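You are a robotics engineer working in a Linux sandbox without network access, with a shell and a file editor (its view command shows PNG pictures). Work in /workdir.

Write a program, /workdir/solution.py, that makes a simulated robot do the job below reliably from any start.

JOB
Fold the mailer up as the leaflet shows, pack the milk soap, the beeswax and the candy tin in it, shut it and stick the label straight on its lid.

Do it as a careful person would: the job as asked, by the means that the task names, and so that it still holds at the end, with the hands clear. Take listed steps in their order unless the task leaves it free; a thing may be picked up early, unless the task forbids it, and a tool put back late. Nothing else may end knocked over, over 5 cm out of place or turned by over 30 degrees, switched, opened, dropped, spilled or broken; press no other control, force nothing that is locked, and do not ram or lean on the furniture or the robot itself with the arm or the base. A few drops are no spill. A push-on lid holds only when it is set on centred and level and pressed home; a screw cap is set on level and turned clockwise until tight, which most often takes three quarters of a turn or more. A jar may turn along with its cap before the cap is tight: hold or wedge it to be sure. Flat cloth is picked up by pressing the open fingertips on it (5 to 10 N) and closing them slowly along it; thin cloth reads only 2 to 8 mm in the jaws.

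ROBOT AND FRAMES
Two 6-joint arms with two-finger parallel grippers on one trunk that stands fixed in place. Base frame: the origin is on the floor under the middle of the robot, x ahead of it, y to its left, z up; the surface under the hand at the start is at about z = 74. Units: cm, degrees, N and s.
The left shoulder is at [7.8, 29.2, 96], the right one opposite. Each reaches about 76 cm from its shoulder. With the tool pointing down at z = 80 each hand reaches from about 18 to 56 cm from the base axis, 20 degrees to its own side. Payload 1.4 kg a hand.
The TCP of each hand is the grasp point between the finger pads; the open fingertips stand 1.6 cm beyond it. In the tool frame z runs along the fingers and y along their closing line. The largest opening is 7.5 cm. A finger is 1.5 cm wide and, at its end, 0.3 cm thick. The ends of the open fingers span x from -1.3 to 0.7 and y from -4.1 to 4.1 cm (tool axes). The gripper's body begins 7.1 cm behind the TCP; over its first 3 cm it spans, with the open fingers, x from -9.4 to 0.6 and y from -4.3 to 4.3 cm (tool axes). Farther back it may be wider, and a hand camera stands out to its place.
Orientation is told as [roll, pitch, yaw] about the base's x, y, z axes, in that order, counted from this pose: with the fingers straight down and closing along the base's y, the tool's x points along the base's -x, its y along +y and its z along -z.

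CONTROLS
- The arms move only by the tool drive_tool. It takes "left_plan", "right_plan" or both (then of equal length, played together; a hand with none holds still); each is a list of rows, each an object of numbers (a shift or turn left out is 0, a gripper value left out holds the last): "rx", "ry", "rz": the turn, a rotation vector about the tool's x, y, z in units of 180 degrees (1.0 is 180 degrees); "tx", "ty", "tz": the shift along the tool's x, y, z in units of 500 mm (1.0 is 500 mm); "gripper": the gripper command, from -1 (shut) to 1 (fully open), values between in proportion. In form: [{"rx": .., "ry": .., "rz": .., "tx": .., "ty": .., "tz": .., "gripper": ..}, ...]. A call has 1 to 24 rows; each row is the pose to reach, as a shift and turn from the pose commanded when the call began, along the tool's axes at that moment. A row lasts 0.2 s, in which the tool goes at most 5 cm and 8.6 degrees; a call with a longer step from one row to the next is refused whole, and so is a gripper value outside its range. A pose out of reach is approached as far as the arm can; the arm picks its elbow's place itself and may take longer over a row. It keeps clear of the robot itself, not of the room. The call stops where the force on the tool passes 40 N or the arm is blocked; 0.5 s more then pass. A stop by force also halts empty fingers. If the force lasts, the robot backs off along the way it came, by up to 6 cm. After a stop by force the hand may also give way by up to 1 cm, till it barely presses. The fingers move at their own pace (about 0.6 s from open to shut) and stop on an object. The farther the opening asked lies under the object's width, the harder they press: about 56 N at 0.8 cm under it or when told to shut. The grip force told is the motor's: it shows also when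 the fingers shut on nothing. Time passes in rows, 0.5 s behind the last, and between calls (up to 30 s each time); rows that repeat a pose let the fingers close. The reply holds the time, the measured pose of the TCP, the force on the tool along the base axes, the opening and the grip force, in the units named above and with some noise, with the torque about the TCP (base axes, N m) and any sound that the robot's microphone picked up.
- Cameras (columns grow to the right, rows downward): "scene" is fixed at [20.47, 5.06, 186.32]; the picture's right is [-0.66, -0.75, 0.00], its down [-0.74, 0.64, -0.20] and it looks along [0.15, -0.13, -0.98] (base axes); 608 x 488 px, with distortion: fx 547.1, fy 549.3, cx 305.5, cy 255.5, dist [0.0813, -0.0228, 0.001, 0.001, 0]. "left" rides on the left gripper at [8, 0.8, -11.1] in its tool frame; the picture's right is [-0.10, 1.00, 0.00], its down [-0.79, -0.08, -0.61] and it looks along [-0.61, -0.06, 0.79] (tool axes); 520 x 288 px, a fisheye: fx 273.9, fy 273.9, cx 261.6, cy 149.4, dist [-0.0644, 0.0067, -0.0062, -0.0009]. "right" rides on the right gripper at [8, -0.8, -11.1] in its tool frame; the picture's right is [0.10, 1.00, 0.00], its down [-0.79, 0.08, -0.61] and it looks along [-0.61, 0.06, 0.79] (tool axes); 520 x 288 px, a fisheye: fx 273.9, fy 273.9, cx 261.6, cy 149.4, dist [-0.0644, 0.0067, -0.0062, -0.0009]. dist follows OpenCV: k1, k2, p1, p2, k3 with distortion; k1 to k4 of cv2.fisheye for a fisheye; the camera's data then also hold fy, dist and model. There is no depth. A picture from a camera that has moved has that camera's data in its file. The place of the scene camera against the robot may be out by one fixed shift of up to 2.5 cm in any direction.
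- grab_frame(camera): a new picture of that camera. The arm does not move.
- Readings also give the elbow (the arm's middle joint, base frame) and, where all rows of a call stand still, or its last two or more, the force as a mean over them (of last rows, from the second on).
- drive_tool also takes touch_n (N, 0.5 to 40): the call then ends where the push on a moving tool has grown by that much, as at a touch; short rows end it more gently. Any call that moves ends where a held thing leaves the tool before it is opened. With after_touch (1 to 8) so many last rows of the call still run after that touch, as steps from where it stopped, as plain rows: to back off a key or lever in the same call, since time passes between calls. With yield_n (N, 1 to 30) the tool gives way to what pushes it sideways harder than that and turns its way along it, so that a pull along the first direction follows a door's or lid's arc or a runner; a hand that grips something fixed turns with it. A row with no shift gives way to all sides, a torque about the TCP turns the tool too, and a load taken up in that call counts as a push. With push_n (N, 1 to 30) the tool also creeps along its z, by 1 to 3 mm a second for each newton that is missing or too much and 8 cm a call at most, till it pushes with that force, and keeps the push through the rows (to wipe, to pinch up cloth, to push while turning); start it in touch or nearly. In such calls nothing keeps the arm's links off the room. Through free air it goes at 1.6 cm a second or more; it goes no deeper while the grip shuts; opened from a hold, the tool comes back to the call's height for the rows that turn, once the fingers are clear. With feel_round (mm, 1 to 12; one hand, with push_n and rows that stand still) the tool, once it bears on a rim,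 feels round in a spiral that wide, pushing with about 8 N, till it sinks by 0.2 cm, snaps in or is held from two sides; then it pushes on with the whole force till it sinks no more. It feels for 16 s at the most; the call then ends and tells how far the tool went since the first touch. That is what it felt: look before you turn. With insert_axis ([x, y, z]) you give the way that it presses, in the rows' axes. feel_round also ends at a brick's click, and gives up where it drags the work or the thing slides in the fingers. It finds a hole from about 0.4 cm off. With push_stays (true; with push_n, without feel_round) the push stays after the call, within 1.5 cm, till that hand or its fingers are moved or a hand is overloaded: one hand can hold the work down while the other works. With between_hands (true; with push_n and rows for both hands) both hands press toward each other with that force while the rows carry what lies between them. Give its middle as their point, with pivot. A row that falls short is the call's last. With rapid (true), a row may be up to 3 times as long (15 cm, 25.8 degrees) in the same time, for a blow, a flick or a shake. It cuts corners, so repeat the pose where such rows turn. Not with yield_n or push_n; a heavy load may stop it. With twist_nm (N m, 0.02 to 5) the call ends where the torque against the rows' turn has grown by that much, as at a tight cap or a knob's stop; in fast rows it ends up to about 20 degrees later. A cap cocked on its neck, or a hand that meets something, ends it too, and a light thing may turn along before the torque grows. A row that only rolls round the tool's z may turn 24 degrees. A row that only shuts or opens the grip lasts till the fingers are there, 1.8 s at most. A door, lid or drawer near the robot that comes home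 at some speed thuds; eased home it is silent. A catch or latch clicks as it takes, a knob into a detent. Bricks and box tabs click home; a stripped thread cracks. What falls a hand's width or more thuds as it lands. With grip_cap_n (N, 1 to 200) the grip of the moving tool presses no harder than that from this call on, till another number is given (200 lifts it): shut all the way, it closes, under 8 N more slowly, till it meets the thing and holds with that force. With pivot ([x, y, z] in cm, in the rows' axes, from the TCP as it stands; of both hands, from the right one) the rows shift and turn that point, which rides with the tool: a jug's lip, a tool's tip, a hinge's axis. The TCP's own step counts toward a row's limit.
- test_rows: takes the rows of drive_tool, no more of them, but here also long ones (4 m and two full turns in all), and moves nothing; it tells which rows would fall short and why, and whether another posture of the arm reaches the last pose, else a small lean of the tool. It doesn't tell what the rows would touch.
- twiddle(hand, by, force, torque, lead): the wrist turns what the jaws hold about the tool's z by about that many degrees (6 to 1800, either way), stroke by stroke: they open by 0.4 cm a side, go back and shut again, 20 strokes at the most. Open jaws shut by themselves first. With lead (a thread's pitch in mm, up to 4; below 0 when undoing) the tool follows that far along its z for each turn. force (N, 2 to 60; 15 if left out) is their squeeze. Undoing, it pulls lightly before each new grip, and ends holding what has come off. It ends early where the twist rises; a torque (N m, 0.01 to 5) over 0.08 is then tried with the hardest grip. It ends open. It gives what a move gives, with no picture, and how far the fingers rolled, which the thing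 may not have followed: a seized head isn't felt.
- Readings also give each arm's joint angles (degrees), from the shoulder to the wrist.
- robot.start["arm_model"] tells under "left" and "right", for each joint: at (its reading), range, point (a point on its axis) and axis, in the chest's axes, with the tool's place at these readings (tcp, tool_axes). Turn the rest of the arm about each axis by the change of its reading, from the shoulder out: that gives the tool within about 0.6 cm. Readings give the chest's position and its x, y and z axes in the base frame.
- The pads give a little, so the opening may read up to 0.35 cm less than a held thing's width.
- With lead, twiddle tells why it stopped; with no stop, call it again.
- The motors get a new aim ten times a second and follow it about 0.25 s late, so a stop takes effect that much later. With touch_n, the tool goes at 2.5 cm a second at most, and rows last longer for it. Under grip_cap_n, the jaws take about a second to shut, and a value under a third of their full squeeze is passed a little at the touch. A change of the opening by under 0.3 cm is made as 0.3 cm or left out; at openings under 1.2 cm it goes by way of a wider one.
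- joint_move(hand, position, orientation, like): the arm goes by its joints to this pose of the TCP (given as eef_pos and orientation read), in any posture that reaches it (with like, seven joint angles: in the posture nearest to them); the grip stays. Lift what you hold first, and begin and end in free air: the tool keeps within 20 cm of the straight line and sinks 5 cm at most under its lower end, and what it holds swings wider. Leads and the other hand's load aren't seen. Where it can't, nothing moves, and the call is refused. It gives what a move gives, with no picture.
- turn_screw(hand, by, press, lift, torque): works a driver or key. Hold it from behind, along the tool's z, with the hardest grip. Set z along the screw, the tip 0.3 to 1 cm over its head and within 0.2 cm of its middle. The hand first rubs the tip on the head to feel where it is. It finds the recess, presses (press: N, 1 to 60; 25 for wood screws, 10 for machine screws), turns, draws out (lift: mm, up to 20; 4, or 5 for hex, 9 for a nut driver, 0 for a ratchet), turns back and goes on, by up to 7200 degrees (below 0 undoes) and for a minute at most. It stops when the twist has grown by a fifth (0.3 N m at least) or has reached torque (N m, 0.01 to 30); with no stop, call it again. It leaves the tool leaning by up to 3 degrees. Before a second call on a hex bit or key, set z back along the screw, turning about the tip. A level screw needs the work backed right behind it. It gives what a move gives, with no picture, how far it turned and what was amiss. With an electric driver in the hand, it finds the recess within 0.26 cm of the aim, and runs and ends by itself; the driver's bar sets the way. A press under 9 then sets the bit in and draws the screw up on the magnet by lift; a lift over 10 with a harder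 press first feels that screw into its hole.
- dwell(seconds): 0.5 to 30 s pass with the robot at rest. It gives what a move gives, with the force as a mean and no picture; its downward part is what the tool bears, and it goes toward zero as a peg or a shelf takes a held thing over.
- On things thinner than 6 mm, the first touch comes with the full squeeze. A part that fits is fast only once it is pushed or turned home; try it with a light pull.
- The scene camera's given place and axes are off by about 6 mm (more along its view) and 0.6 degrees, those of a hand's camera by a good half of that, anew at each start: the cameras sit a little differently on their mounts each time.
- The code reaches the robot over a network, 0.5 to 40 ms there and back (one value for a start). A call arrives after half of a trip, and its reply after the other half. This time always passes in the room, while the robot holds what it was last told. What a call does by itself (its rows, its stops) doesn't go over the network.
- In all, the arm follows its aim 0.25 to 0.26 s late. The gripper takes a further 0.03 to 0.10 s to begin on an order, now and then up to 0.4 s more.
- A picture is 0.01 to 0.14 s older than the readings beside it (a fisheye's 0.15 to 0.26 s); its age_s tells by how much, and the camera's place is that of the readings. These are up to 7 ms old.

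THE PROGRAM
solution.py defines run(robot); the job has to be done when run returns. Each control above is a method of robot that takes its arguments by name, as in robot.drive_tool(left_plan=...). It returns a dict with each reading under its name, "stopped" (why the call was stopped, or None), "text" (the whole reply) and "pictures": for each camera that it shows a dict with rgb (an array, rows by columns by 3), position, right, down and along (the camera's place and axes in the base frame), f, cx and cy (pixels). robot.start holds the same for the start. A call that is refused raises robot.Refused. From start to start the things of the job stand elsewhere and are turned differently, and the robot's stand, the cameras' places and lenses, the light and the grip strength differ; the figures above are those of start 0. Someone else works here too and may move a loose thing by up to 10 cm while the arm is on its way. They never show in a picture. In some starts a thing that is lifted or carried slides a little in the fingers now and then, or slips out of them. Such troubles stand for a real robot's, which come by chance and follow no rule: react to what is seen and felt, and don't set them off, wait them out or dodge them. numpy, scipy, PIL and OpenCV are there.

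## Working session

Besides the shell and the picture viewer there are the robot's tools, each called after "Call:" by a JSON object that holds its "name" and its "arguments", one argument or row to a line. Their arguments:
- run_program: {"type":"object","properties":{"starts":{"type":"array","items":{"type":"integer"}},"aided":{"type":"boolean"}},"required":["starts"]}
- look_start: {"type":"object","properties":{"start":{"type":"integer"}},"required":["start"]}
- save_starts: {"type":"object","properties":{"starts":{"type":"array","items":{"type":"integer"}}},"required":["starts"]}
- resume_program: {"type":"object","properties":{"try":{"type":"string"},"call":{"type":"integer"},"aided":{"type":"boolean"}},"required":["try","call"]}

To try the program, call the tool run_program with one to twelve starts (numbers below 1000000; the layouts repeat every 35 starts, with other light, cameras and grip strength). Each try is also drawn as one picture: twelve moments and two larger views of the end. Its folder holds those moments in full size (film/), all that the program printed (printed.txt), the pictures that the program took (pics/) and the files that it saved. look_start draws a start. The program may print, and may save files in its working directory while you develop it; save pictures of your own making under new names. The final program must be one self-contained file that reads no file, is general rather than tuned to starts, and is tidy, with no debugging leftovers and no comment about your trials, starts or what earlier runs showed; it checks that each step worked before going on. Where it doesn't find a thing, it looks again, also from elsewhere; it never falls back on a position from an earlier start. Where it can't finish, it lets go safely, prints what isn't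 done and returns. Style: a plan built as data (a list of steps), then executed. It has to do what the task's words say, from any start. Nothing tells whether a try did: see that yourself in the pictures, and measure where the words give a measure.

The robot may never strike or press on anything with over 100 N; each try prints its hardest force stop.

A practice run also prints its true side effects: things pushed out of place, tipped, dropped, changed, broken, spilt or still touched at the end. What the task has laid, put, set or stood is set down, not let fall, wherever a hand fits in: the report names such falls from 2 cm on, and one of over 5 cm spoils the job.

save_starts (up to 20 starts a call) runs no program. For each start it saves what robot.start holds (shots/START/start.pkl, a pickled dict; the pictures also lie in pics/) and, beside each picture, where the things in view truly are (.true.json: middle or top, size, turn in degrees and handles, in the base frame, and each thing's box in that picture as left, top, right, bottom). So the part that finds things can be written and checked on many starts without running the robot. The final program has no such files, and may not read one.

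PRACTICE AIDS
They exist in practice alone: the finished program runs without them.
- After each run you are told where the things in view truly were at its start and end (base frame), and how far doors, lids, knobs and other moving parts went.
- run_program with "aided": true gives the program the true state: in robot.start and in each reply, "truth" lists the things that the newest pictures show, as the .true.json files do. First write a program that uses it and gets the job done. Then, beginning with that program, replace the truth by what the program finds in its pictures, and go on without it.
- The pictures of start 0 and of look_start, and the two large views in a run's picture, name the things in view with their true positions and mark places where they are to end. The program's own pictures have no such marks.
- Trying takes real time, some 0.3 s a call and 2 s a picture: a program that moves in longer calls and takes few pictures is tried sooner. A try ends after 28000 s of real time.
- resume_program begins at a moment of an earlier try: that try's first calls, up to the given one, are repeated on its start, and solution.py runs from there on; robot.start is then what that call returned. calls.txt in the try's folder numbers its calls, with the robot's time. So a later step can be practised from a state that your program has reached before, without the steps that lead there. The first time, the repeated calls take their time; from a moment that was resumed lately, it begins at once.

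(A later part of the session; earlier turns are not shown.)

View /workdir/dev/v.jpg

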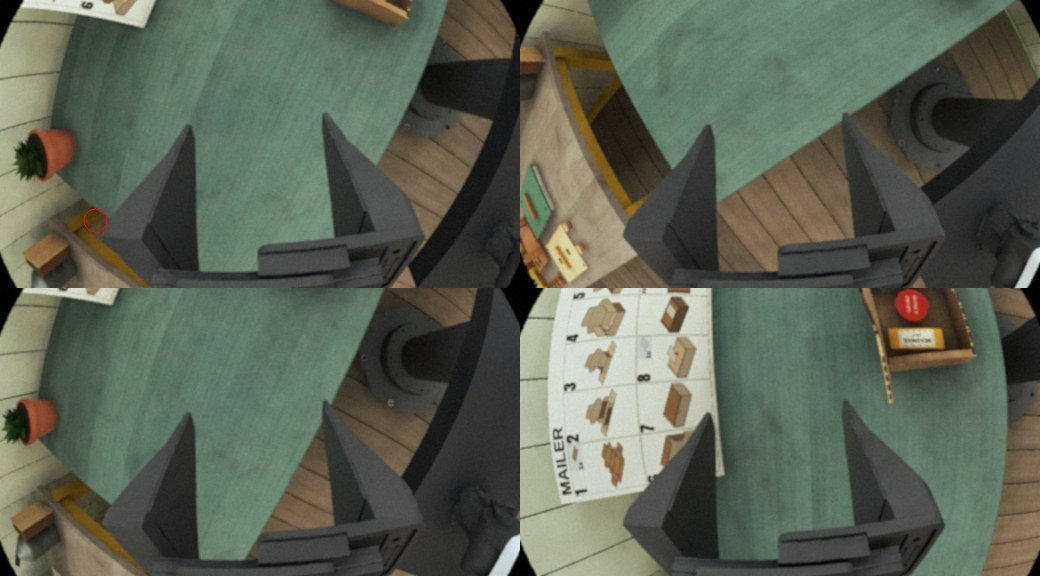

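```bash
cd /workdir; wc -l src/*; cat src/80_job.py
```

```text
   135 src/10_base.py
   154 src/20_arm.py
   103 src/30_mailer.py
   609 src/40_scripts.py
   436 src/50_planner.py
   371 src/60_vision.py
   147 src/70_robot.py
   561 src/80_job.py
  2516 total
# ---------------------------------------------------------------- the job

RESTING, STOWED = 45, 85   # how far an arm swings out: clear of the mailer, or of the whole table
BOX_LEANS = (30, 26, 34, 22, 38)
ANY_LEAN = range(0, 51, 5)
NUDGE = np.array([1.2, 1.2, 5])   # a site that changes by more than this has moved


class Job:
    """What is known of the room, and the actions of the plan. Each action checks its result and
    raises Trouble if it is wanting; called again, it goes on from the state that it finds."""

    def __init__(self, robot):
        self.room = Room()
        self.rig = Rig(robot, self.room.arms)
        self.sights = {hand: [] for hand in HANDS}
        self.holder, self.held_at, self.carried, self.label_hold = None, None, None, None
        self.packed, self.clicked, self.failed_grips = [], [], Counter()
        self.overview, self.loose, self.tries = None, (), 0
        self.upset = self.closing = False

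    def angle(self, crease):
        return self.room.angles.get(crease, 0)

    # ------------------------------------------------------------ moving

    def travel(self, hand, goal):
        start = self.rig.aimed[hand]
        if norm(goal.point - start.point) + norm(turn_between(goal.axes, start.axes)) > 0.5:
            others = self.rig.hulls(OTHER[hand])
            self.rig.follow({hand: find_way(self.room, hand, start, goal, others, self.tries)})

    def park(self, hand, swing=RESTING):
        self.travel(hand, self.room.arms[hand].parked(swing, self.rig.aimed[hand].width))

    def rest(self):
        for hand in HANDS:
            if not (self.holder and self.holder.hand == hand):
                self.park(hand)
                if hand in self.rig.unsure:
                    self.rig.synchronise(hand)

    def play(self, script, site):
        """Play a script that is written in the frame of a site (None: of the room)."""
        for entry in script:
            match entry:
                case Move():
                    self.rig.move(entry, site)
                case Travel(hand, None):
                    self.park(hand)
                case Travel(hand, goal):
                    self.travel(hand, goal if site is None else placed_goal(site, goal))
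                case Scoop():
                    self.scoop(entry, site)
                case Seat(moves) if 'click' not in self.rig.heard:
                    self.play(moves, site)
                case Wait(seconds):
                    self.rig.call('dwell', seconds=seconds)
                case Folded(angles):
                    self.room.place_mailer(self.room.site, {**self.room.angles, **angles})
                case Glance():
                    self.glance()
                case Holding(hand, least, most) if not least <= self.rig.opening(hand) <= most:
                    raise Trouble(f'the {hand} hand is {self.rig.opening(hand)} cm open')

    def scoop(self, entry, site):
        """A finger that has lost the edge is held back by it instead of sliding underneath."""
        for _ in range(5):
            self.play(entry.moves, site)
            lag = self.rig.aimed[entry.hand].point - self.rig.contact(entry.hand)
            if lag @ frame(site)[0] @ entry.ahead < 1.1:
                return
            self.rig.move(entry.undo, site)
        raise Trouble('the finger does not get under the card')

    def hold(self, holder):
        """Change to this hold on the mailer, or to none."""
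        if self.holder is not holder:
            if self.holder:
                self.play(self.holder.leave, self.held_at)
                self.holder = None
            self.rest()
            if holder:
                self.play(holder.take, self.room.site)
                self.holder, self.held_at = holder, self.room.site

    def back_off(self):
        """After trouble: put down what is carried, open the fingers, draw back and park."""
        self.holder, self.upset = None, self.room.site is not None
        for action, hand in product((self.unload, self.draw_back, self.park, self.rig.synchronise), HANDS):
            try:
                action(hand)
            except Trouble as trouble:
                print(f'Backing off the {hand} hand: {trouble}')

    def unload(self, hand):
        if hand == 'left' and self.carried in ITEMS:
            holding, self.carried = held(ITEMS[self.carried]), None
            self.rig.call('dwell', seconds=1)
            if self.rig.opening(hand) > holding.least:
                goal = pushing(self.rig.aimed[hand], ZERO)
                lowered = shifted(goal, UP * (TABLE + 0.9 - goal.point[2]))
                self.rig.move(move(hand, lowered, step=0.8, touch_n=20))

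    def draw_back(self, hand):
        goal = pushing(self.rig.aimed[hand], ZERO)
        if goal.point[2] < TABLE + 22 and not (hand == 'right' and self.carried == 'label'):
            opened = goal._replace(width=min(self.rig.opening(hand) + 1.2, 7.5))
            self.rig.move(move(hand, goal, opened, hold=2))
            self.rig.move(move(hand, shifted(opened, UP - 6 * goal.axes[:, 2]), step=1.5))

    # ------------------------------------------------------------ looking

    def picture(self, camera):
        data, pose, _ = self.rig.frame(camera)
        picture = Picture(data, *pose)
        picture.keep_to_table(self.room)
        return picture

    def look(self, *pictures):
        """Find the mailer and its loose creases anew; if it is not where it was, search for it."""
        room, pictures = self.room, pictures or [self.picture('scene')]
        found = locate_mailer(pictures, room.site, room.angles, self.loose)
        if found[2] > 0.08:
            site = search_mailer(pictures[0], room.site, room.angles)
            found = min(found, locate_mailer(pictures, site, room.angles, self.loose),
                        key=lambda state: state[2])
        if found[2] > 0.25:
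            raise Trouble('the mailer does not look as it should')
        room.place_mailer(*found[:2])

    def glance(self):
        """Someone may have moved the mailer while the arm was on its way."""
        picture = self.picture('scene')
        site, _, doubt = locate_mailer([picture], self.room.site, self.room.angles)
        if max(norm((site - self.room.site) / NUDGE), doubt / 0.25) > 1 + self.tries / 2:
            raise Trouble('the mailer has moved')
        return picture

    def sighted(self, picture, name, around=None):
        """A thing's site in a picture, sought on all the table or only around a place."""
        room, steepness = self.room, unit(picture.position - GRID)[..., 2]
        x, y = GRID[..., 0] - room.near, GRID[..., 1]
        where = (x > 0) & (x < 50) & (y > room.right) & (y < room.left) & (room.off_leaflet(GRID) > 1)
        if around is None:
            where &= steepness > 0.45
        else:
            where &= (steepness > 0.25) & (norm(GRID[..., :2] - around[:2]) < 16)
        if name == 'label':
            return find_label(picture, where)
        return find_item(picture, name, where & (norm(GRID[..., :2] - room.site[:2]) > 9))

    def find(self, name, picture):
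        """A thing's site from the scene camera's picture, or else from a hand's camera."""
        room, hand = self.room, 'right' if name == 'label' else 'left'
        aims = [room.items[name]] if name in room.items else []
        aims += [(room.near + x, SIGN[hand] * y) for x, y in product((12, 34, 23), (46, 28, 10))]
        site = self.sighted(picture, name)
        for aim in aims:
            if site is None:
                self.travel(hand, overlook(room, hand, [*aim[:2], TABLE]))
                site = self.sighted(self.picture(hand), name)
        if site is None:
            raise Trouble(f'the {name} is nowhere to be seen')
        return site

    def take_stock(self):
        """Find the mailer and the items anew, on the table or in the box."""
        if 'lid' in self.loose:
            self.look_at_lid()
        else:
            self.park('left', STOWED + 20 * (self.tries % 2))
            picture = self.picture('scene')
            self.look(picture)
            if len(self.clicked) == 2 and not self.closing:
                self.packed = [name for name in ITEMS if shows_in_box(picture, name, self.room.site)]
            self.room.items = {name: self.find(name, picture)
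                               for name in ITEMS if name not in self.packed}
        self.upset = False

    def survey(self):
        room, rig = self.room, self.rig
        for hand in HANDS:
            rig.synchronise(hand)
        for hand in sorted(HANDS, key=lambda hand: -SIGN[hand] * rig.aimed[hand].point[1]):
            self.park(hand, STOWED + (0, 20, -20)[self.tries % 3])
        data = rig.frame('scene')[0]
        picture = Picture(data, *camera_pose(data))
        find_table(picture, room)
        picture.keep_to_table(room)
        site, rig.scene_pose, agreeing = seat_scene_camera(picture, find_blank(picture)[0])
        if agreeing < 80:
            raise Trouble('the blank is not to be seen')
        room.place_mailer(site, FLAT)
        picture = self.overview = Picture(data, *rig.scene_pose)
        find_table(picture, room)
        find_leaflet(picture, room, site)
        room.label = self.find('label', picture)
        room.items = {name: self.find(name, picture) for name in ITEMS}

    def calibrate(self, views):
        """Learn how each arm's readings are off from its camera's views of the flat blank."""
        for hand, arm in self.room.arms.items():
            site, sights, fresh = self.room.site, self.sights[hand], []
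            for goal in choose_views(self.room, hand, at_site(site, 5 * X[None])[0],
                                     views + min(self.tries, 3), [sight.q for sight in sights]):
                self.travel(hand, goal)
                fresh.append(sight_of_blank(*self.rig.frame(hand), self.room))
            self.park(hand)
            self.look()
            if norm((self.room.site - site) / [0.5, 0.5, 1.5]) > 1:
                raise Trouble('the blank has moved')
            sights += filter(None, fresh)
            if len(sights) < 3 or calibrate(arm, sights) < 0.7 * len(sights):
                sights.clear()
                raise Trouble(f'the views of the {hand} hand do not agree')
            self.rig.adopt(hand, self.rig.sent[hand])

    # ------------------------------------------------------------ folding

    def grips(self):
        """The grips, by name, in which the mailer can be moved as it now is; and their approaches."""
        if self.room.angles:
            return {hand: partial(by_front_wall, hand) for hand in HANDS}, [(2.6,)]
        return {(k, spin): partial(in_notches, self.room.arms, notches, spin)
                for k, notches in enumerate(NOTCH_PAIRS) for spin in (60, -30)}, NOTCH_APPROACH

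    def bring(self, facing, scripts):
        """Take the mailer to where the hands can play these scripts, and clear the items away."""
        room, rows = self.room, [row for script in scripts for row in moments(script)]
        if self.angle('lid') > 20:
            return
        self.loose = ('back',) if room.angles else ()
        for attempt in range(7):
            slack = min(room.slack(rows, room.site).min(), room.mailer_slack(room.site[None])[0])
            if slack >= 0.4:
                return self.clear_way(rows, [room.site], [])
            grips, approaches = self.grips()
            names, grips = zip(*grips.items())
            routes = Routes(room, grips, approaches, [self.failed_grips[name] for name in names])
            target, best = choose_site(room, rows, facing, routes)
            if best < -1.2 - 0.3 * self.tries:
                raise Trouble('there is no room for the next folds')
            if slack >= min(best - 0.5, 0.3 - 0.1 * attempt):
                return self.clear_way(rows, [room.site], [])
            legs = routes.legs(target)
            self.clear_way(rows, np.concatenate([sites for _, sites in legs]),
                           [pair for k, sites in legs for pair in grips[k](sites).items()])
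            k, sites = legs[0]
            self.shift(names[k], grips[k], sites)
        raise Trouble('the mailer does not get to its place')

    def shift(self, name, grip, sites):
        """Take the mailer through the sites in one grip, and see where it has got to."""
        room = self.room
        self.failed_grips[name] += 1
        if room.angles:
            self.hold(WALL_HOLD[name])
            self.play(carry(name, sites), None)
            self.held_at = sites[-1]
        else:
            self.rest()
            self.play(slide_blank(grip, sites), None)
        self.failed_grips[name] -= 1
        room.place_mailer(sites[-1], room.angles)
        self.rest()
        self.look()
        if self.holder and norm((room.site - self.held_at) / NUDGE) > 1:
            self.hold(None)

    def fold(self, holder, script, least):
        """Play a script under a hold, unless its creases already stand at their `least` angles.
        Of each pair of these the first is demanded at the first try, the second later on."""
        def wanting(which):
            return [name for name, angles in least.items() if self.angle(name) < angles[which]]

        if not wanting(0):
            return
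        if self.tries and holder and holder is not BASE_HOLD:
            self.bring(0, [holder.take + holder.bear + script])
        self.hold(holder)
        if holder and not self.rig.aimed[holder.hand].force.any():
            self.play(holder.bear, self.held_at)
        self.loose = tuple(dict.fromkeys(['back', *least]))
        self.play(script, self.room.site)
        self.rest()
        self.look()
        for name in wanting(min(self.tries, 1)):
            raise Trouble(f'the {name} stands at only {self.angle(name):.0f} degrees')

    def crease(self, holder, write, wall, least):
        self.fold(holder, write(self.angle(wall)), {wall: least})

    def roll(self, holder, hand):
        script = roll_side_wall(hand, curled=hand + ' top' in self.room.angles)
        self.fold(holder, script, {hand + ' outer': (80, 78)})

    def click(self, hand):
        """Press a rolled wall till its tabs are heard to click home."""
        if hand in self.clicked:
            return
        self.hold(None)
        self.look()
        self.play((reseat_tabs(hand) if self.tries else []) + click_side_wall(hand), self.room.site)
        self.rest()
        self.loose = ('back', hand + ' outer')
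        self.look()
        if self.angle(hand + ' outer') < 78:
            self.rig.heard = ''
        if 'click' not in self.rig.heard:
            raise Trouble(f'the {hand} wall did not click')
        self.room.place_mailer(self.room.site, {**self.room.angles, **side_folded(hand)})
        self.clicked.append(hand)
        self.rig.heard = ''

    # ------------------------------------------------------------ the items

    def clear_way(self, rows, sites, tracks):
        """Move the items that lie where the mailer or the hands will pass, or behind the mailer."""
        room = self.room
        tracks = tracks + [(hand, placed_goal(sites[-1], stack([row[hand] for row in rows if hand in row])))
                           for hand in HANDS]
        card = at_site(sites, surface_points(room.angles, 3.0)).reshape(-1, 3)
        behind = GRID[::4, ::4][GRID[::4, ::4, 1] < sites[-1][1] + 14]
        busy = KDTree(np.r_[trodden(room, tracks), card[card[:, 2] < TABLE + 3], behind][:, :2])

        def helps(name):
            now = busy.query(room.items[name][:2])[0]
            return (now < ITEMS[name].length / 2 + 1.5
                    and now + 2 < busy.query(choose_parking(room, name, 30, busy, self.overview)[:2])[0])

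        for _ in range(len(room.items) + 2):
            names = list(filter(helps, room.items))
            if names:
                self.hold(None)
                self.relocate(min(names, key=lambda name: not choose_grip(room, name, ANY_LEAN)), busy)

    def take(self, name, site, lean):
        """Pick up an item, checking its place from just above it."""
        item = ITEMS[name]
        self.play([Travel('left', item_grip(item, lean, 8))], site)
        seen = self.sighted(self.picture('left'), name, site)
        if seen is None and self.tries % 3 < 2:
            raise Trouble(f'the {name} is not where it was')
        change = ZERO if seen is None else site_change(site, seen) * [1, 1, item.length != item.width]
        if norm(change / [3, 3, 25]) > 1:
            self.room.items[name] = seen
            raise Trouble(f'the {name} has moved')
        self.carried = name
        del self.room.items[name]
        self.play(pick_up(item, lean, min(15 + 5 * self.tries, 30)), site + change)

    def relocate(self, name, busy):
        """Put an item where it is out of the way and easy to take; a far one is drawn nearer."""
        room = self.room
        grip = choose_grip(room, name, ANY_LEAN)
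        if grip:
            parking = choose_parking(room, name, grip[1], busy, self.overview)
            self.take(name, *grip)
            self.play(set_down(ITEMS[name], grip[1]), parking)
            self.carried, room.items[name] = None, parking
        else:
            site, script = choose_rake(room, name)
            self.play(script, site)
        self.take_stock()

    def pack(self, name):
        room = self.room
        if name in self.packed:
            return
        self.hold(None)
        self.rest()
        for _ in range(3):
            grip = choose_grip(room, name, BOX_LEANS)
            if grip:
                break
            self.relocate(name, room.surroundings())
        else:
            raise Trouble(f'the {name} is out of reach')
        self.take(name, *grip)
        self.play(put_in(ITEMS[name], grip[1]), room.site)
        self.carried = None
        self.take_stock()
        if name not in self.packed:
            raise Trouble(f'the {name} is not in the box')

    # ------------------------------------------------------------ the lid

    def look_at_lid(self):
        """From above alone, the angles of the lid and of its flap cannot be told apart."""
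        self.rest()
        self.travel('right', overlook(self.room, 'right', frame(self.room.site)[1] + 7 * UP, 90, 55, 36))
        side_view = self.picture('right')
        self.park('right')
        self.look(self.picture('scene'), side_view)

    def wings_inside(self):
        """A low lid hides the wings that are inside, and spreads those that are not."""
        lid, wing = self.angle('lid'), min(self.angle(hand + ' wing') for hand in HANDS)
        return lid > 30 and wing > np.interp(lid, [40, 60], [74, 50])

    def flap_inside(self):
        x, _, z = on_panel('tuck', self.room.angles, *PANELS['tuck'].outline[0])
        return x > -WALL_X - 1 and z < LID_TOP - 1

    def closing_script(self):
        """The script that shuts the lid from the state that it is in."""
        lid, tuck = self.room.angles.get('lid', -4), np.clip(self.angle('tuck'), 0, 90)
        if not self.wings_inside():
            twisted = {hand: min(self.angle(hand + ' wing'), 56 if lid < 25 else 92) for hand in HANDS}
            return fold_wings(lid, tuck, twisted) + fold_tuck(tuck) + lower_flap() + press_lid()
        if not self.flap_inside():
            return reach_flap(min(lid, 44), tuck) + fold_tuck(tuck) + lower_flap() + press_lid()
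        return [Travel('right', shifted(on_lid(60), 2 * UP)), Glance(), *press_lid()]

    def shut(self):
        self.hold(None)
        self.closing, self.loose = True, ('lid', 'tuck', 'left wing', 'right wing')
        if self.angle('lid') > 47 and not (self.wings_inside() and self.flap_inside()):
            self.play(raise_lid(self.room.angles), self.room.site)
            self.look_at_lid()
        self.play(self.closing_script(), self.room.site)
        self.look_at_lid()
        if not (self.wings_inside() and self.flap_inside()):
            raise Trouble('the wings and the flap are not all inside the box')
        if self.angle('lid') < 80:
            raise Trouble(f'the lid stands at only {self.angle("lid"):.0f} degrees')
        self.loose = ()
        self.room.place_mailer(self.room.site, SHUT_BOX)
        self.look()

    # ------------------------------------------------------------ the label

    def labelled(self):
        """With both hands away: how the label lies on the lid, or None."""
        self.rest()
        picture = self.picture('scene')
        self.look(picture)
        return fit_label(picture, self.room.site, np.eye(3), LID_TOP * UP)

    def fetch_label(self):
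        room = self.room
        if self.carried or self.label_hold and self.labelled() is not None:
            return
        self.park('right', STOWED)
        room.label = self.find('label', self.picture('scene'))
        hold, pitch, pull = choose_peeling(room, self.failed_grips)
        approach, *peeling = peel_label(hold, pitch, pull)
        self.failed_grips[hold, pitch] += 1
        self.play([approach], room.label)
        seen = self.sighted(self.picture('scene'), 'label')
        if seen is not None and norm(site_change(room.label, seen) / NUDGE) > 1 + 2 * self.tries:
            self.failed_grips[hold, pitch] -= 1
            raise Trouble('the label has moved')
        self.play(peeling, room.label)
        self.carried, self.label_hold = 'label', hold

    def lay_label(self):
        """Hold the label over the lid, see how it sits in the fingers and lay it to suit."""
        room = self.room
        if not self.carried:
            return
        pitch = choose_laying(room, self.label_hold)[0]
        approach, *laying = lay_label(self.label_hold, pitch)
        self.play([approach], room.site)
        change = fit_label(self.glance(), room.site, *label_over_lid(pitch, 3)[1:])
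        self.carried = None
        if change is None:
            raise Trouble('the label is not in the fingers')
        site = room.site - change[2] * UP
        self.play(laying, site - frame(site)[0] @ (change * [1, 1, 0]))
        if self.labelled() is None:
            self.carried = 'label'
            raise Trouble('the label has not stayed on the lid')

    def press_label(self):
        self.play(press_label(), self.room.site)
        change = self.labelled()
        if change is None:
            raise Trouble('the label is not on the lid')
        print(f'The label lies {norm(change[:2]):.1f} cm off the middle of the lid, '
              f'turned by {abs(change[2]):.0f} degrees.')


# ---------------------------------------------------------------- the plan

# `action` is a method of Job; after a failure the plan goes on from so many steps `back`.
Step = namedtuple('Step', 'name action arguments back', defaults=((), 0))
TRIES = 8

BASE_HOLD = base_hold()
WALL_HOLD = {hand: wall_hold(hand) for hand in HANDS}
END_WALLS = [lift_front_wall(), BASE_HOLD.bear + lift_back_wall() + fold_back_wall(),
             fold_front_wall(), WALL_HOLD['left'].take]
CLOSING = [fold_wings(-4, 0, dict.fromkeys(HANDS, 0)) + fold_tuck(0) + lower_flap() + press_lid(),
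           lay_label(LabelHold(0, -1), 30) + press_label()]


def side_steps(hand, back_wall_free):
    """The steps for one side. The back wall gives way until the first side holds it."""
    holder = WALL_HOLD[OTHER[hand]]
    ears, back, lift, roll = scripts = [write(hand) for write in (
        fold_ears, right_back_wall, lift_side_wall, roll_side_wall)]

    def upright(least):
        step = Step('stand the back wall upright', Job.fold, (holder, back, {'back': least}))
        return [step] if back_wall_free else []

    before, after = upright((78, 72)), upright((84, 78))
    return [
        Step(f'place the mailer for its {hand} side', Job.bring,
             (0, [sum(scripts, holder.take + holder.bear), click_side_wall(hand)])),
        *before,
        Step(f'fold the {hand} ears in', Job.fold,
             (holder, ears, {hand + ' front ear': (45, -90), hand + ' back ear': (62, 50)}),
             len(before)),
        *after,
        Step(f'lift the {hand} wall', Job.fold, (holder, lift, {hand + ' outer': (25, 20)})),
        Step(f'roll the {hand} wall over the ears', Job.roll, (holder, hand), 1 + len(after)),
        Step(f'click the {hand} wall home', Job.click, (hand,), 1)]


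PLAN = [
    Step('find the blank, the items and the label', Job.survey),
    Step('calibrate the arms', Job.calibrate, (4,)),
    Step('turn the blank across the table', Job.bring, (90, END_WALLS)),
    Step('calibrate the arms again', Job.calibrate, (5,)),
    Step('lift the front wall', Job.fold, (None, lift_front_wall(), {'front': (12, 10)})),
    Step('lift the back wall', Job.fold, (BASE_HOLD, lift_back_wall(), {'back': (30, 25)})),
    Step('fold the back wall up', Job.crease, (BASE_HOLD, fold_back_wall, 'back', (75, 70))),
    Step('fold the front wall up', Job.crease, (None, fold_front_wall, 'front', (72, 65))),
    *side_steps('right', back_wall_free=True),
    *side_steps('left', back_wall_free=False),
    Step('place the box for packing', Job.bring, (0, CLOSING)),
    *[Step(f'pack the {name}', Job.pack, (name,)) for name in ITEMS],
    Step('place the box for closing', Job.bring, (0, CLOSING)),
    Step('shut the lid with its wings and its flap inside', Job.shut, back=1),
    Step('peel the label off', Job.fetch_label),
    Step('lay the label on the lid', Job.lay_label, back=1),
    Step('press the label down', Job.press_label)]


def run(robot):
    job, failures, index = Job(robot), Counter(), 0
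    while index < len(PLAN) and failures[index] < TRIES:
        step, job.tries = PLAN[index], failures[index]
        try:
            if job.upset:
                job.take_stock()
            step.action(job, *step.arguments)
            index += 1
        except Trouble as trouble:
            print(f'Trouble in "{step.name}": {trouble}')
            failures[index] += 1
            job.back_off()
            if failures[index] < TRIES:
                index -= step.back
    if index < len(PLAN):
        print('Not done:', '; '.join(step.name for step in PLAN[index:]))
    else:
        print('The mailer is folded, packed, shut and labelled.')
```

```bash
cd /workdir; cat src/70_robot.py; cat tools/build.py; cat tools/ed.py
```

```text
# ---------------------------------------------------------------- driving

ROW_KEYS = ('tx', 'ty', 'tz', 'rx', 'ry', 'rz', 'gripper')
ROWS_A_CALL, ROW_SHIFT, ROW_TURN = 24, 4.7, 8.1


class Rig:
    """The robot itself: turns tracks of goals into its rows, and its frames into Pictures."""

    def __init__(self, robot, arms):
        self.robot, self.arms, self.reply, self.heard = robot, arms, robot.start, ''
        self.scene_pose = camera_pose(robot.start['pictures']['scene'])
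        self.sent, self.aimed, self.lag, self.unsure = {}, {}, {}, set()
        for hand, arm in arms.items():
            tip, axes = self.reading(hand)
            position, view = camera_pose(robot.start['pictures'][hand])
            arm.seat, arm.seat_axes = (position - tip) @ axes, axes.T @ view
            self.adopt_reading(hand)

    def reading(self, hand):
        turn = Rotation.from_euler('xyz', self.reply[hand + '_orientation'], degrees=True)
        axes = turn.as_matrix() @ LEVEL
        return self.reply[hand + '_eef_pos'] + FINGERTIP * axes[:, 2], axes

    def opening(self, hand):
        return self.reply[hand + '_grip_width']

    def joints(self, hand):
        return self.arms[hand].nominal_joints(*self.reading(hand))[0]

    def contact(self, hand):
        """Where the point of contact of the hand's last goal truly is."""
        tip, axes = self.arms[hand].posture(self.joints(hand))[:2]
        return tip + axes @ self.aimed[hand].offset

    def hulls(self, hand):
        """The arm's true hull, and the one by which the robot keeps the other arm off it."""
        arm = self.arms[hand]
        return [arm.hull(posture, self.opening(hand))
                for posture in (arm.posture(self.joints(hand)), arm.nominal(self.sent[hand]))]

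    def adopt(self, hand, q):
        """Take these joint readings as the ones commanded."""
        width = self.aimed[hand].width if hand in self.aimed else self.opening(hand)
        self.aimed[hand] = Goal(*self.arms[hand].posture(q)[:2], width, ZERO, ZERO)
        self.sent[hand], self.lag[hand] = q, np.zeros(6)

    def adopt_reading(self, hand):
        self.adopt(hand, self.joints(hand))
        self.unsure.add(hand)

    def call(self, control, **arguments):
        try:
            reply = getattr(self.robot, control)(**arguments)
        except self.robot.Refused as refusal:
            raise Trouble(f'the robot refused: {refusal}') from refusal
        self.reply = {**self.reply, **reply}
        self.heard += reply.get('heard') or ''
        short = [line for line in reply['text'].splitlines()
                 if 'short by' in line or 'out of reach' in line]
        if reply['stopped'] or short:
            reason = reply['stopped'] or short[0]
            for hand in HANDS:
                if hand + '_plan' in arguments or 'out of reach' not in reason:
                    self.adopt_reading(hand)
            raise Trouble(reason)
        return reply

    def synchronise(self, hand):
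        """Rows count from the commanded pose, which is unknown at first and after a stop."""
        q = np.clip(self.sent[hand], JOINT_RANGE[0] + 2, JOINT_RANGE[1] - 2)
        tip, axes = self.arms[hand].nominal(q)[:2]
        orientation = Rotation.from_matrix(axes @ LEVEL).as_euler('xyz', degrees=True)
        self.call('joint_move', hand=hand, position=(tip - FINGERTIP * axes[:, 2]).tolist(),
                  orientation=orientation.tolist(), like=list(self.reply[hand + '_joint angles']))
        self.adopt(hand, q)
        self.unsure.discard(hand)

    def commands(self, hand, track):
        """The joint aims, from the present one on, that make the soft joints follow a track."""
        arm, goals, lags = self.arms[hand], stack([self.aimed[hand], *track]), [self.lag[hand]]
        q = arm.joints(goals)[0]
        for change in np.diff(q, axis=0):
            lags.append(np.clip(lags[-1] + 3 * change, -JOINT_FRICTION, JOINT_FRICTION))
        self.aimed[hand], self.lag[hand] = track[-1], lags[-1]
        return np.r_[[self.sent[hand]], np.clip(q + arm.preload(q, goals) + lags, *JOINT_RANGE)[1:]]

    def tool_poses(self, hand, q):
        tip, axes = self.arms[hand].nominal(q)[:2]
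        return tip - FINGERTIP * axes[..., 2], axes

    def plan_rows(self, hand, q, widths):
        """The rows that take a hand from its present aim through these joint readings."""
        tcp, axes = self.tool_poses(hand, np.r_[[self.sent[hand]], q])
        values = np.c_[(tcp[1:] - tcp[0]) @ axes[0] / 50, turn_between(axes[0], axes[1:]) / 180,
                       np.clip(np.divide(widths, 3.75) - 1, -1, 1)]
        self.sent[hand] = q[-1]
        return [dict(zip(ROW_KEYS, row)) for row in values.tolist()]

    def follow(self, tracks, slips=3, **options):
        """Play tracks of equal length, with as many rows between their goals as it takes. The
        robot stops both hands when card slides out from between the fingers; that is most often
        meant, so they go on, and the scripts themselves check what has to be held."""
        before = dict(self.aimed)
        aims, counts = {hand: self.commands(hand, track) for hand, track in tracks.items()}, []
        for hand, q in aims.items():
            tcp, axes = self.tool_poses(hand, q)
            counts += [norm(np.diff(tcp, axis=0)) / ROW_SHIFT, abs(np.diff(q, axis=0)).max(1) / 9,
                       norm(turn_between(axes[:-1], axes[1:])) / ROW_TURN]
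        counts = np.max(counts, 0).astype(int) + 1
        rows = [(k, share) for k, count in enumerate(counts)
                for share in np.arange(1, count + 1) / count]
        for first in range(0, len(rows), ROWS_A_CALL):
            index, share = map(np.array, zip(*rows[first:first + ROWS_A_CALL]))
            plans = {hand + '_plan': self.plan_rows(
                hand, q[index] + share[:, None] * (q[index + 1] - q[index]),
                [tracks[hand][k].width for k in index]) for hand, q in aims.items()}
            try:
                self.call('drive_tool', **plans, **options)
            except Trouble as trouble:
                if not slips or 'left the tool' not in str(trouble):
                    raise
                row = re.search(r'row (\d+)', str(trouble))
                reached = index[:int(row[1]) if row else None][-1]
                for hand in before.keys() - tracks.keys():
                    self.move(bearing_down(hand, before[hand]))
                return self.follow({hand: track[reached:] for hand, track in tracks.items()},
                                   slips - 1)

    def move(self, entry, site=None):
        """Play a Move whose goals are given in the frame of a site, or else of the room."""
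        goals = {hand: [goal if site is None else placed_goal(site, goal) for goal in goals]
                 for hand, goals in entry.goals.items()}
        tracks = interpolate(self.aimed, goals, entry.step, entry.turn)
        self.follow({hand: track + entry.hold * track[-1:] for hand, track in tracks.items()},
                    **entry.options)

    def frame(self, camera):
        """A camera's frame and its true pose; for a hand's camera also the joint readings."""
        if camera == 'scene':
            return self.call('grab_frame', camera=camera)['pictures'][camera], self.scene_pose, None
        self.call('dwell', seconds=0.6)
        data = self.call('grab_frame', camera=camera)['pictures'][camera]
        q = self.arms[camera].camera_joints(*camera_pose(data))
        return data, self.arms[camera].camera(q), q


# build.py -> final;  build.py "STOP=3; TR=2" [from RUN:STEP[:occ] ...] -> debug (snapshot picked by robot time)
import glob,sys,pickle,base64,zlib,re,os
s=''.join(open(f).read() for f in sorted(glob.glob('/workdir/src/[0-9]*.py'))).rstrip()+'\n'
a=sys.argv[1:]
if a:
    s+='\n\n'+a[0]+'\n'
    if 'from' in a:
        S=[]
        for r in a[a.index('from')+1:]:
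            r=r.split(':'); states=pickle.load(open(f'/workdir/runs/{r[0]}/log.pkl','rb'))[1]
            key=sorted(k for k in states if k[0]==int(r[1]))[int(r[2]) if len(r)>2 else 0]
            t=[float(l.split()[1]) for l in open(f'/workdir/runs/{r[0]}/calls.txt') if l.split()[0]==str(key[1])]
            S.append((t[0],key[0],states[key])); print('resume',r[0],'call',key[1],'t',t)
        s+='import pickle,base64,zlib\nFROMS=pickle.loads(zlib.decompress(base64.b64decode(%r)))\n'%base64.b64encode(zlib.compress(pickle.dumps(S))).decode()
    s+=open('/workdir/tools/dbg.py').read()
    if os.path.exists('/workdir/tools/exp.py'): s+=open('/workdir/tools/exp.py').read(); print('WITH exp.py')
open('/workdir/solution.py','w').write(s); compile(s,'s','exec'); print(len(s.splitlines()),'lines')
def sub(f,a,b,n=1):
    s=open('/workdir/src/'+f).read(); assert s.count(a)>=1,(f,a[:60]); open('/workdir/src/'+f,'w').write(s.replace(a,b) if n==0 else s.replace(a,b,n))
def between(f,a,b,new):
    s=open('/workdir/src/'+f).read(); i=s.index(a); j=s.index(b,i) if b else len(s); open('/workdir/src/'+f,'w').write(s[:i]+new+s[j:])
S,P,V,R,J,M='40_scripts.py','50_planner.py','60_vision.py','70_robot.py','80_job.py','30_mailer.py'
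```

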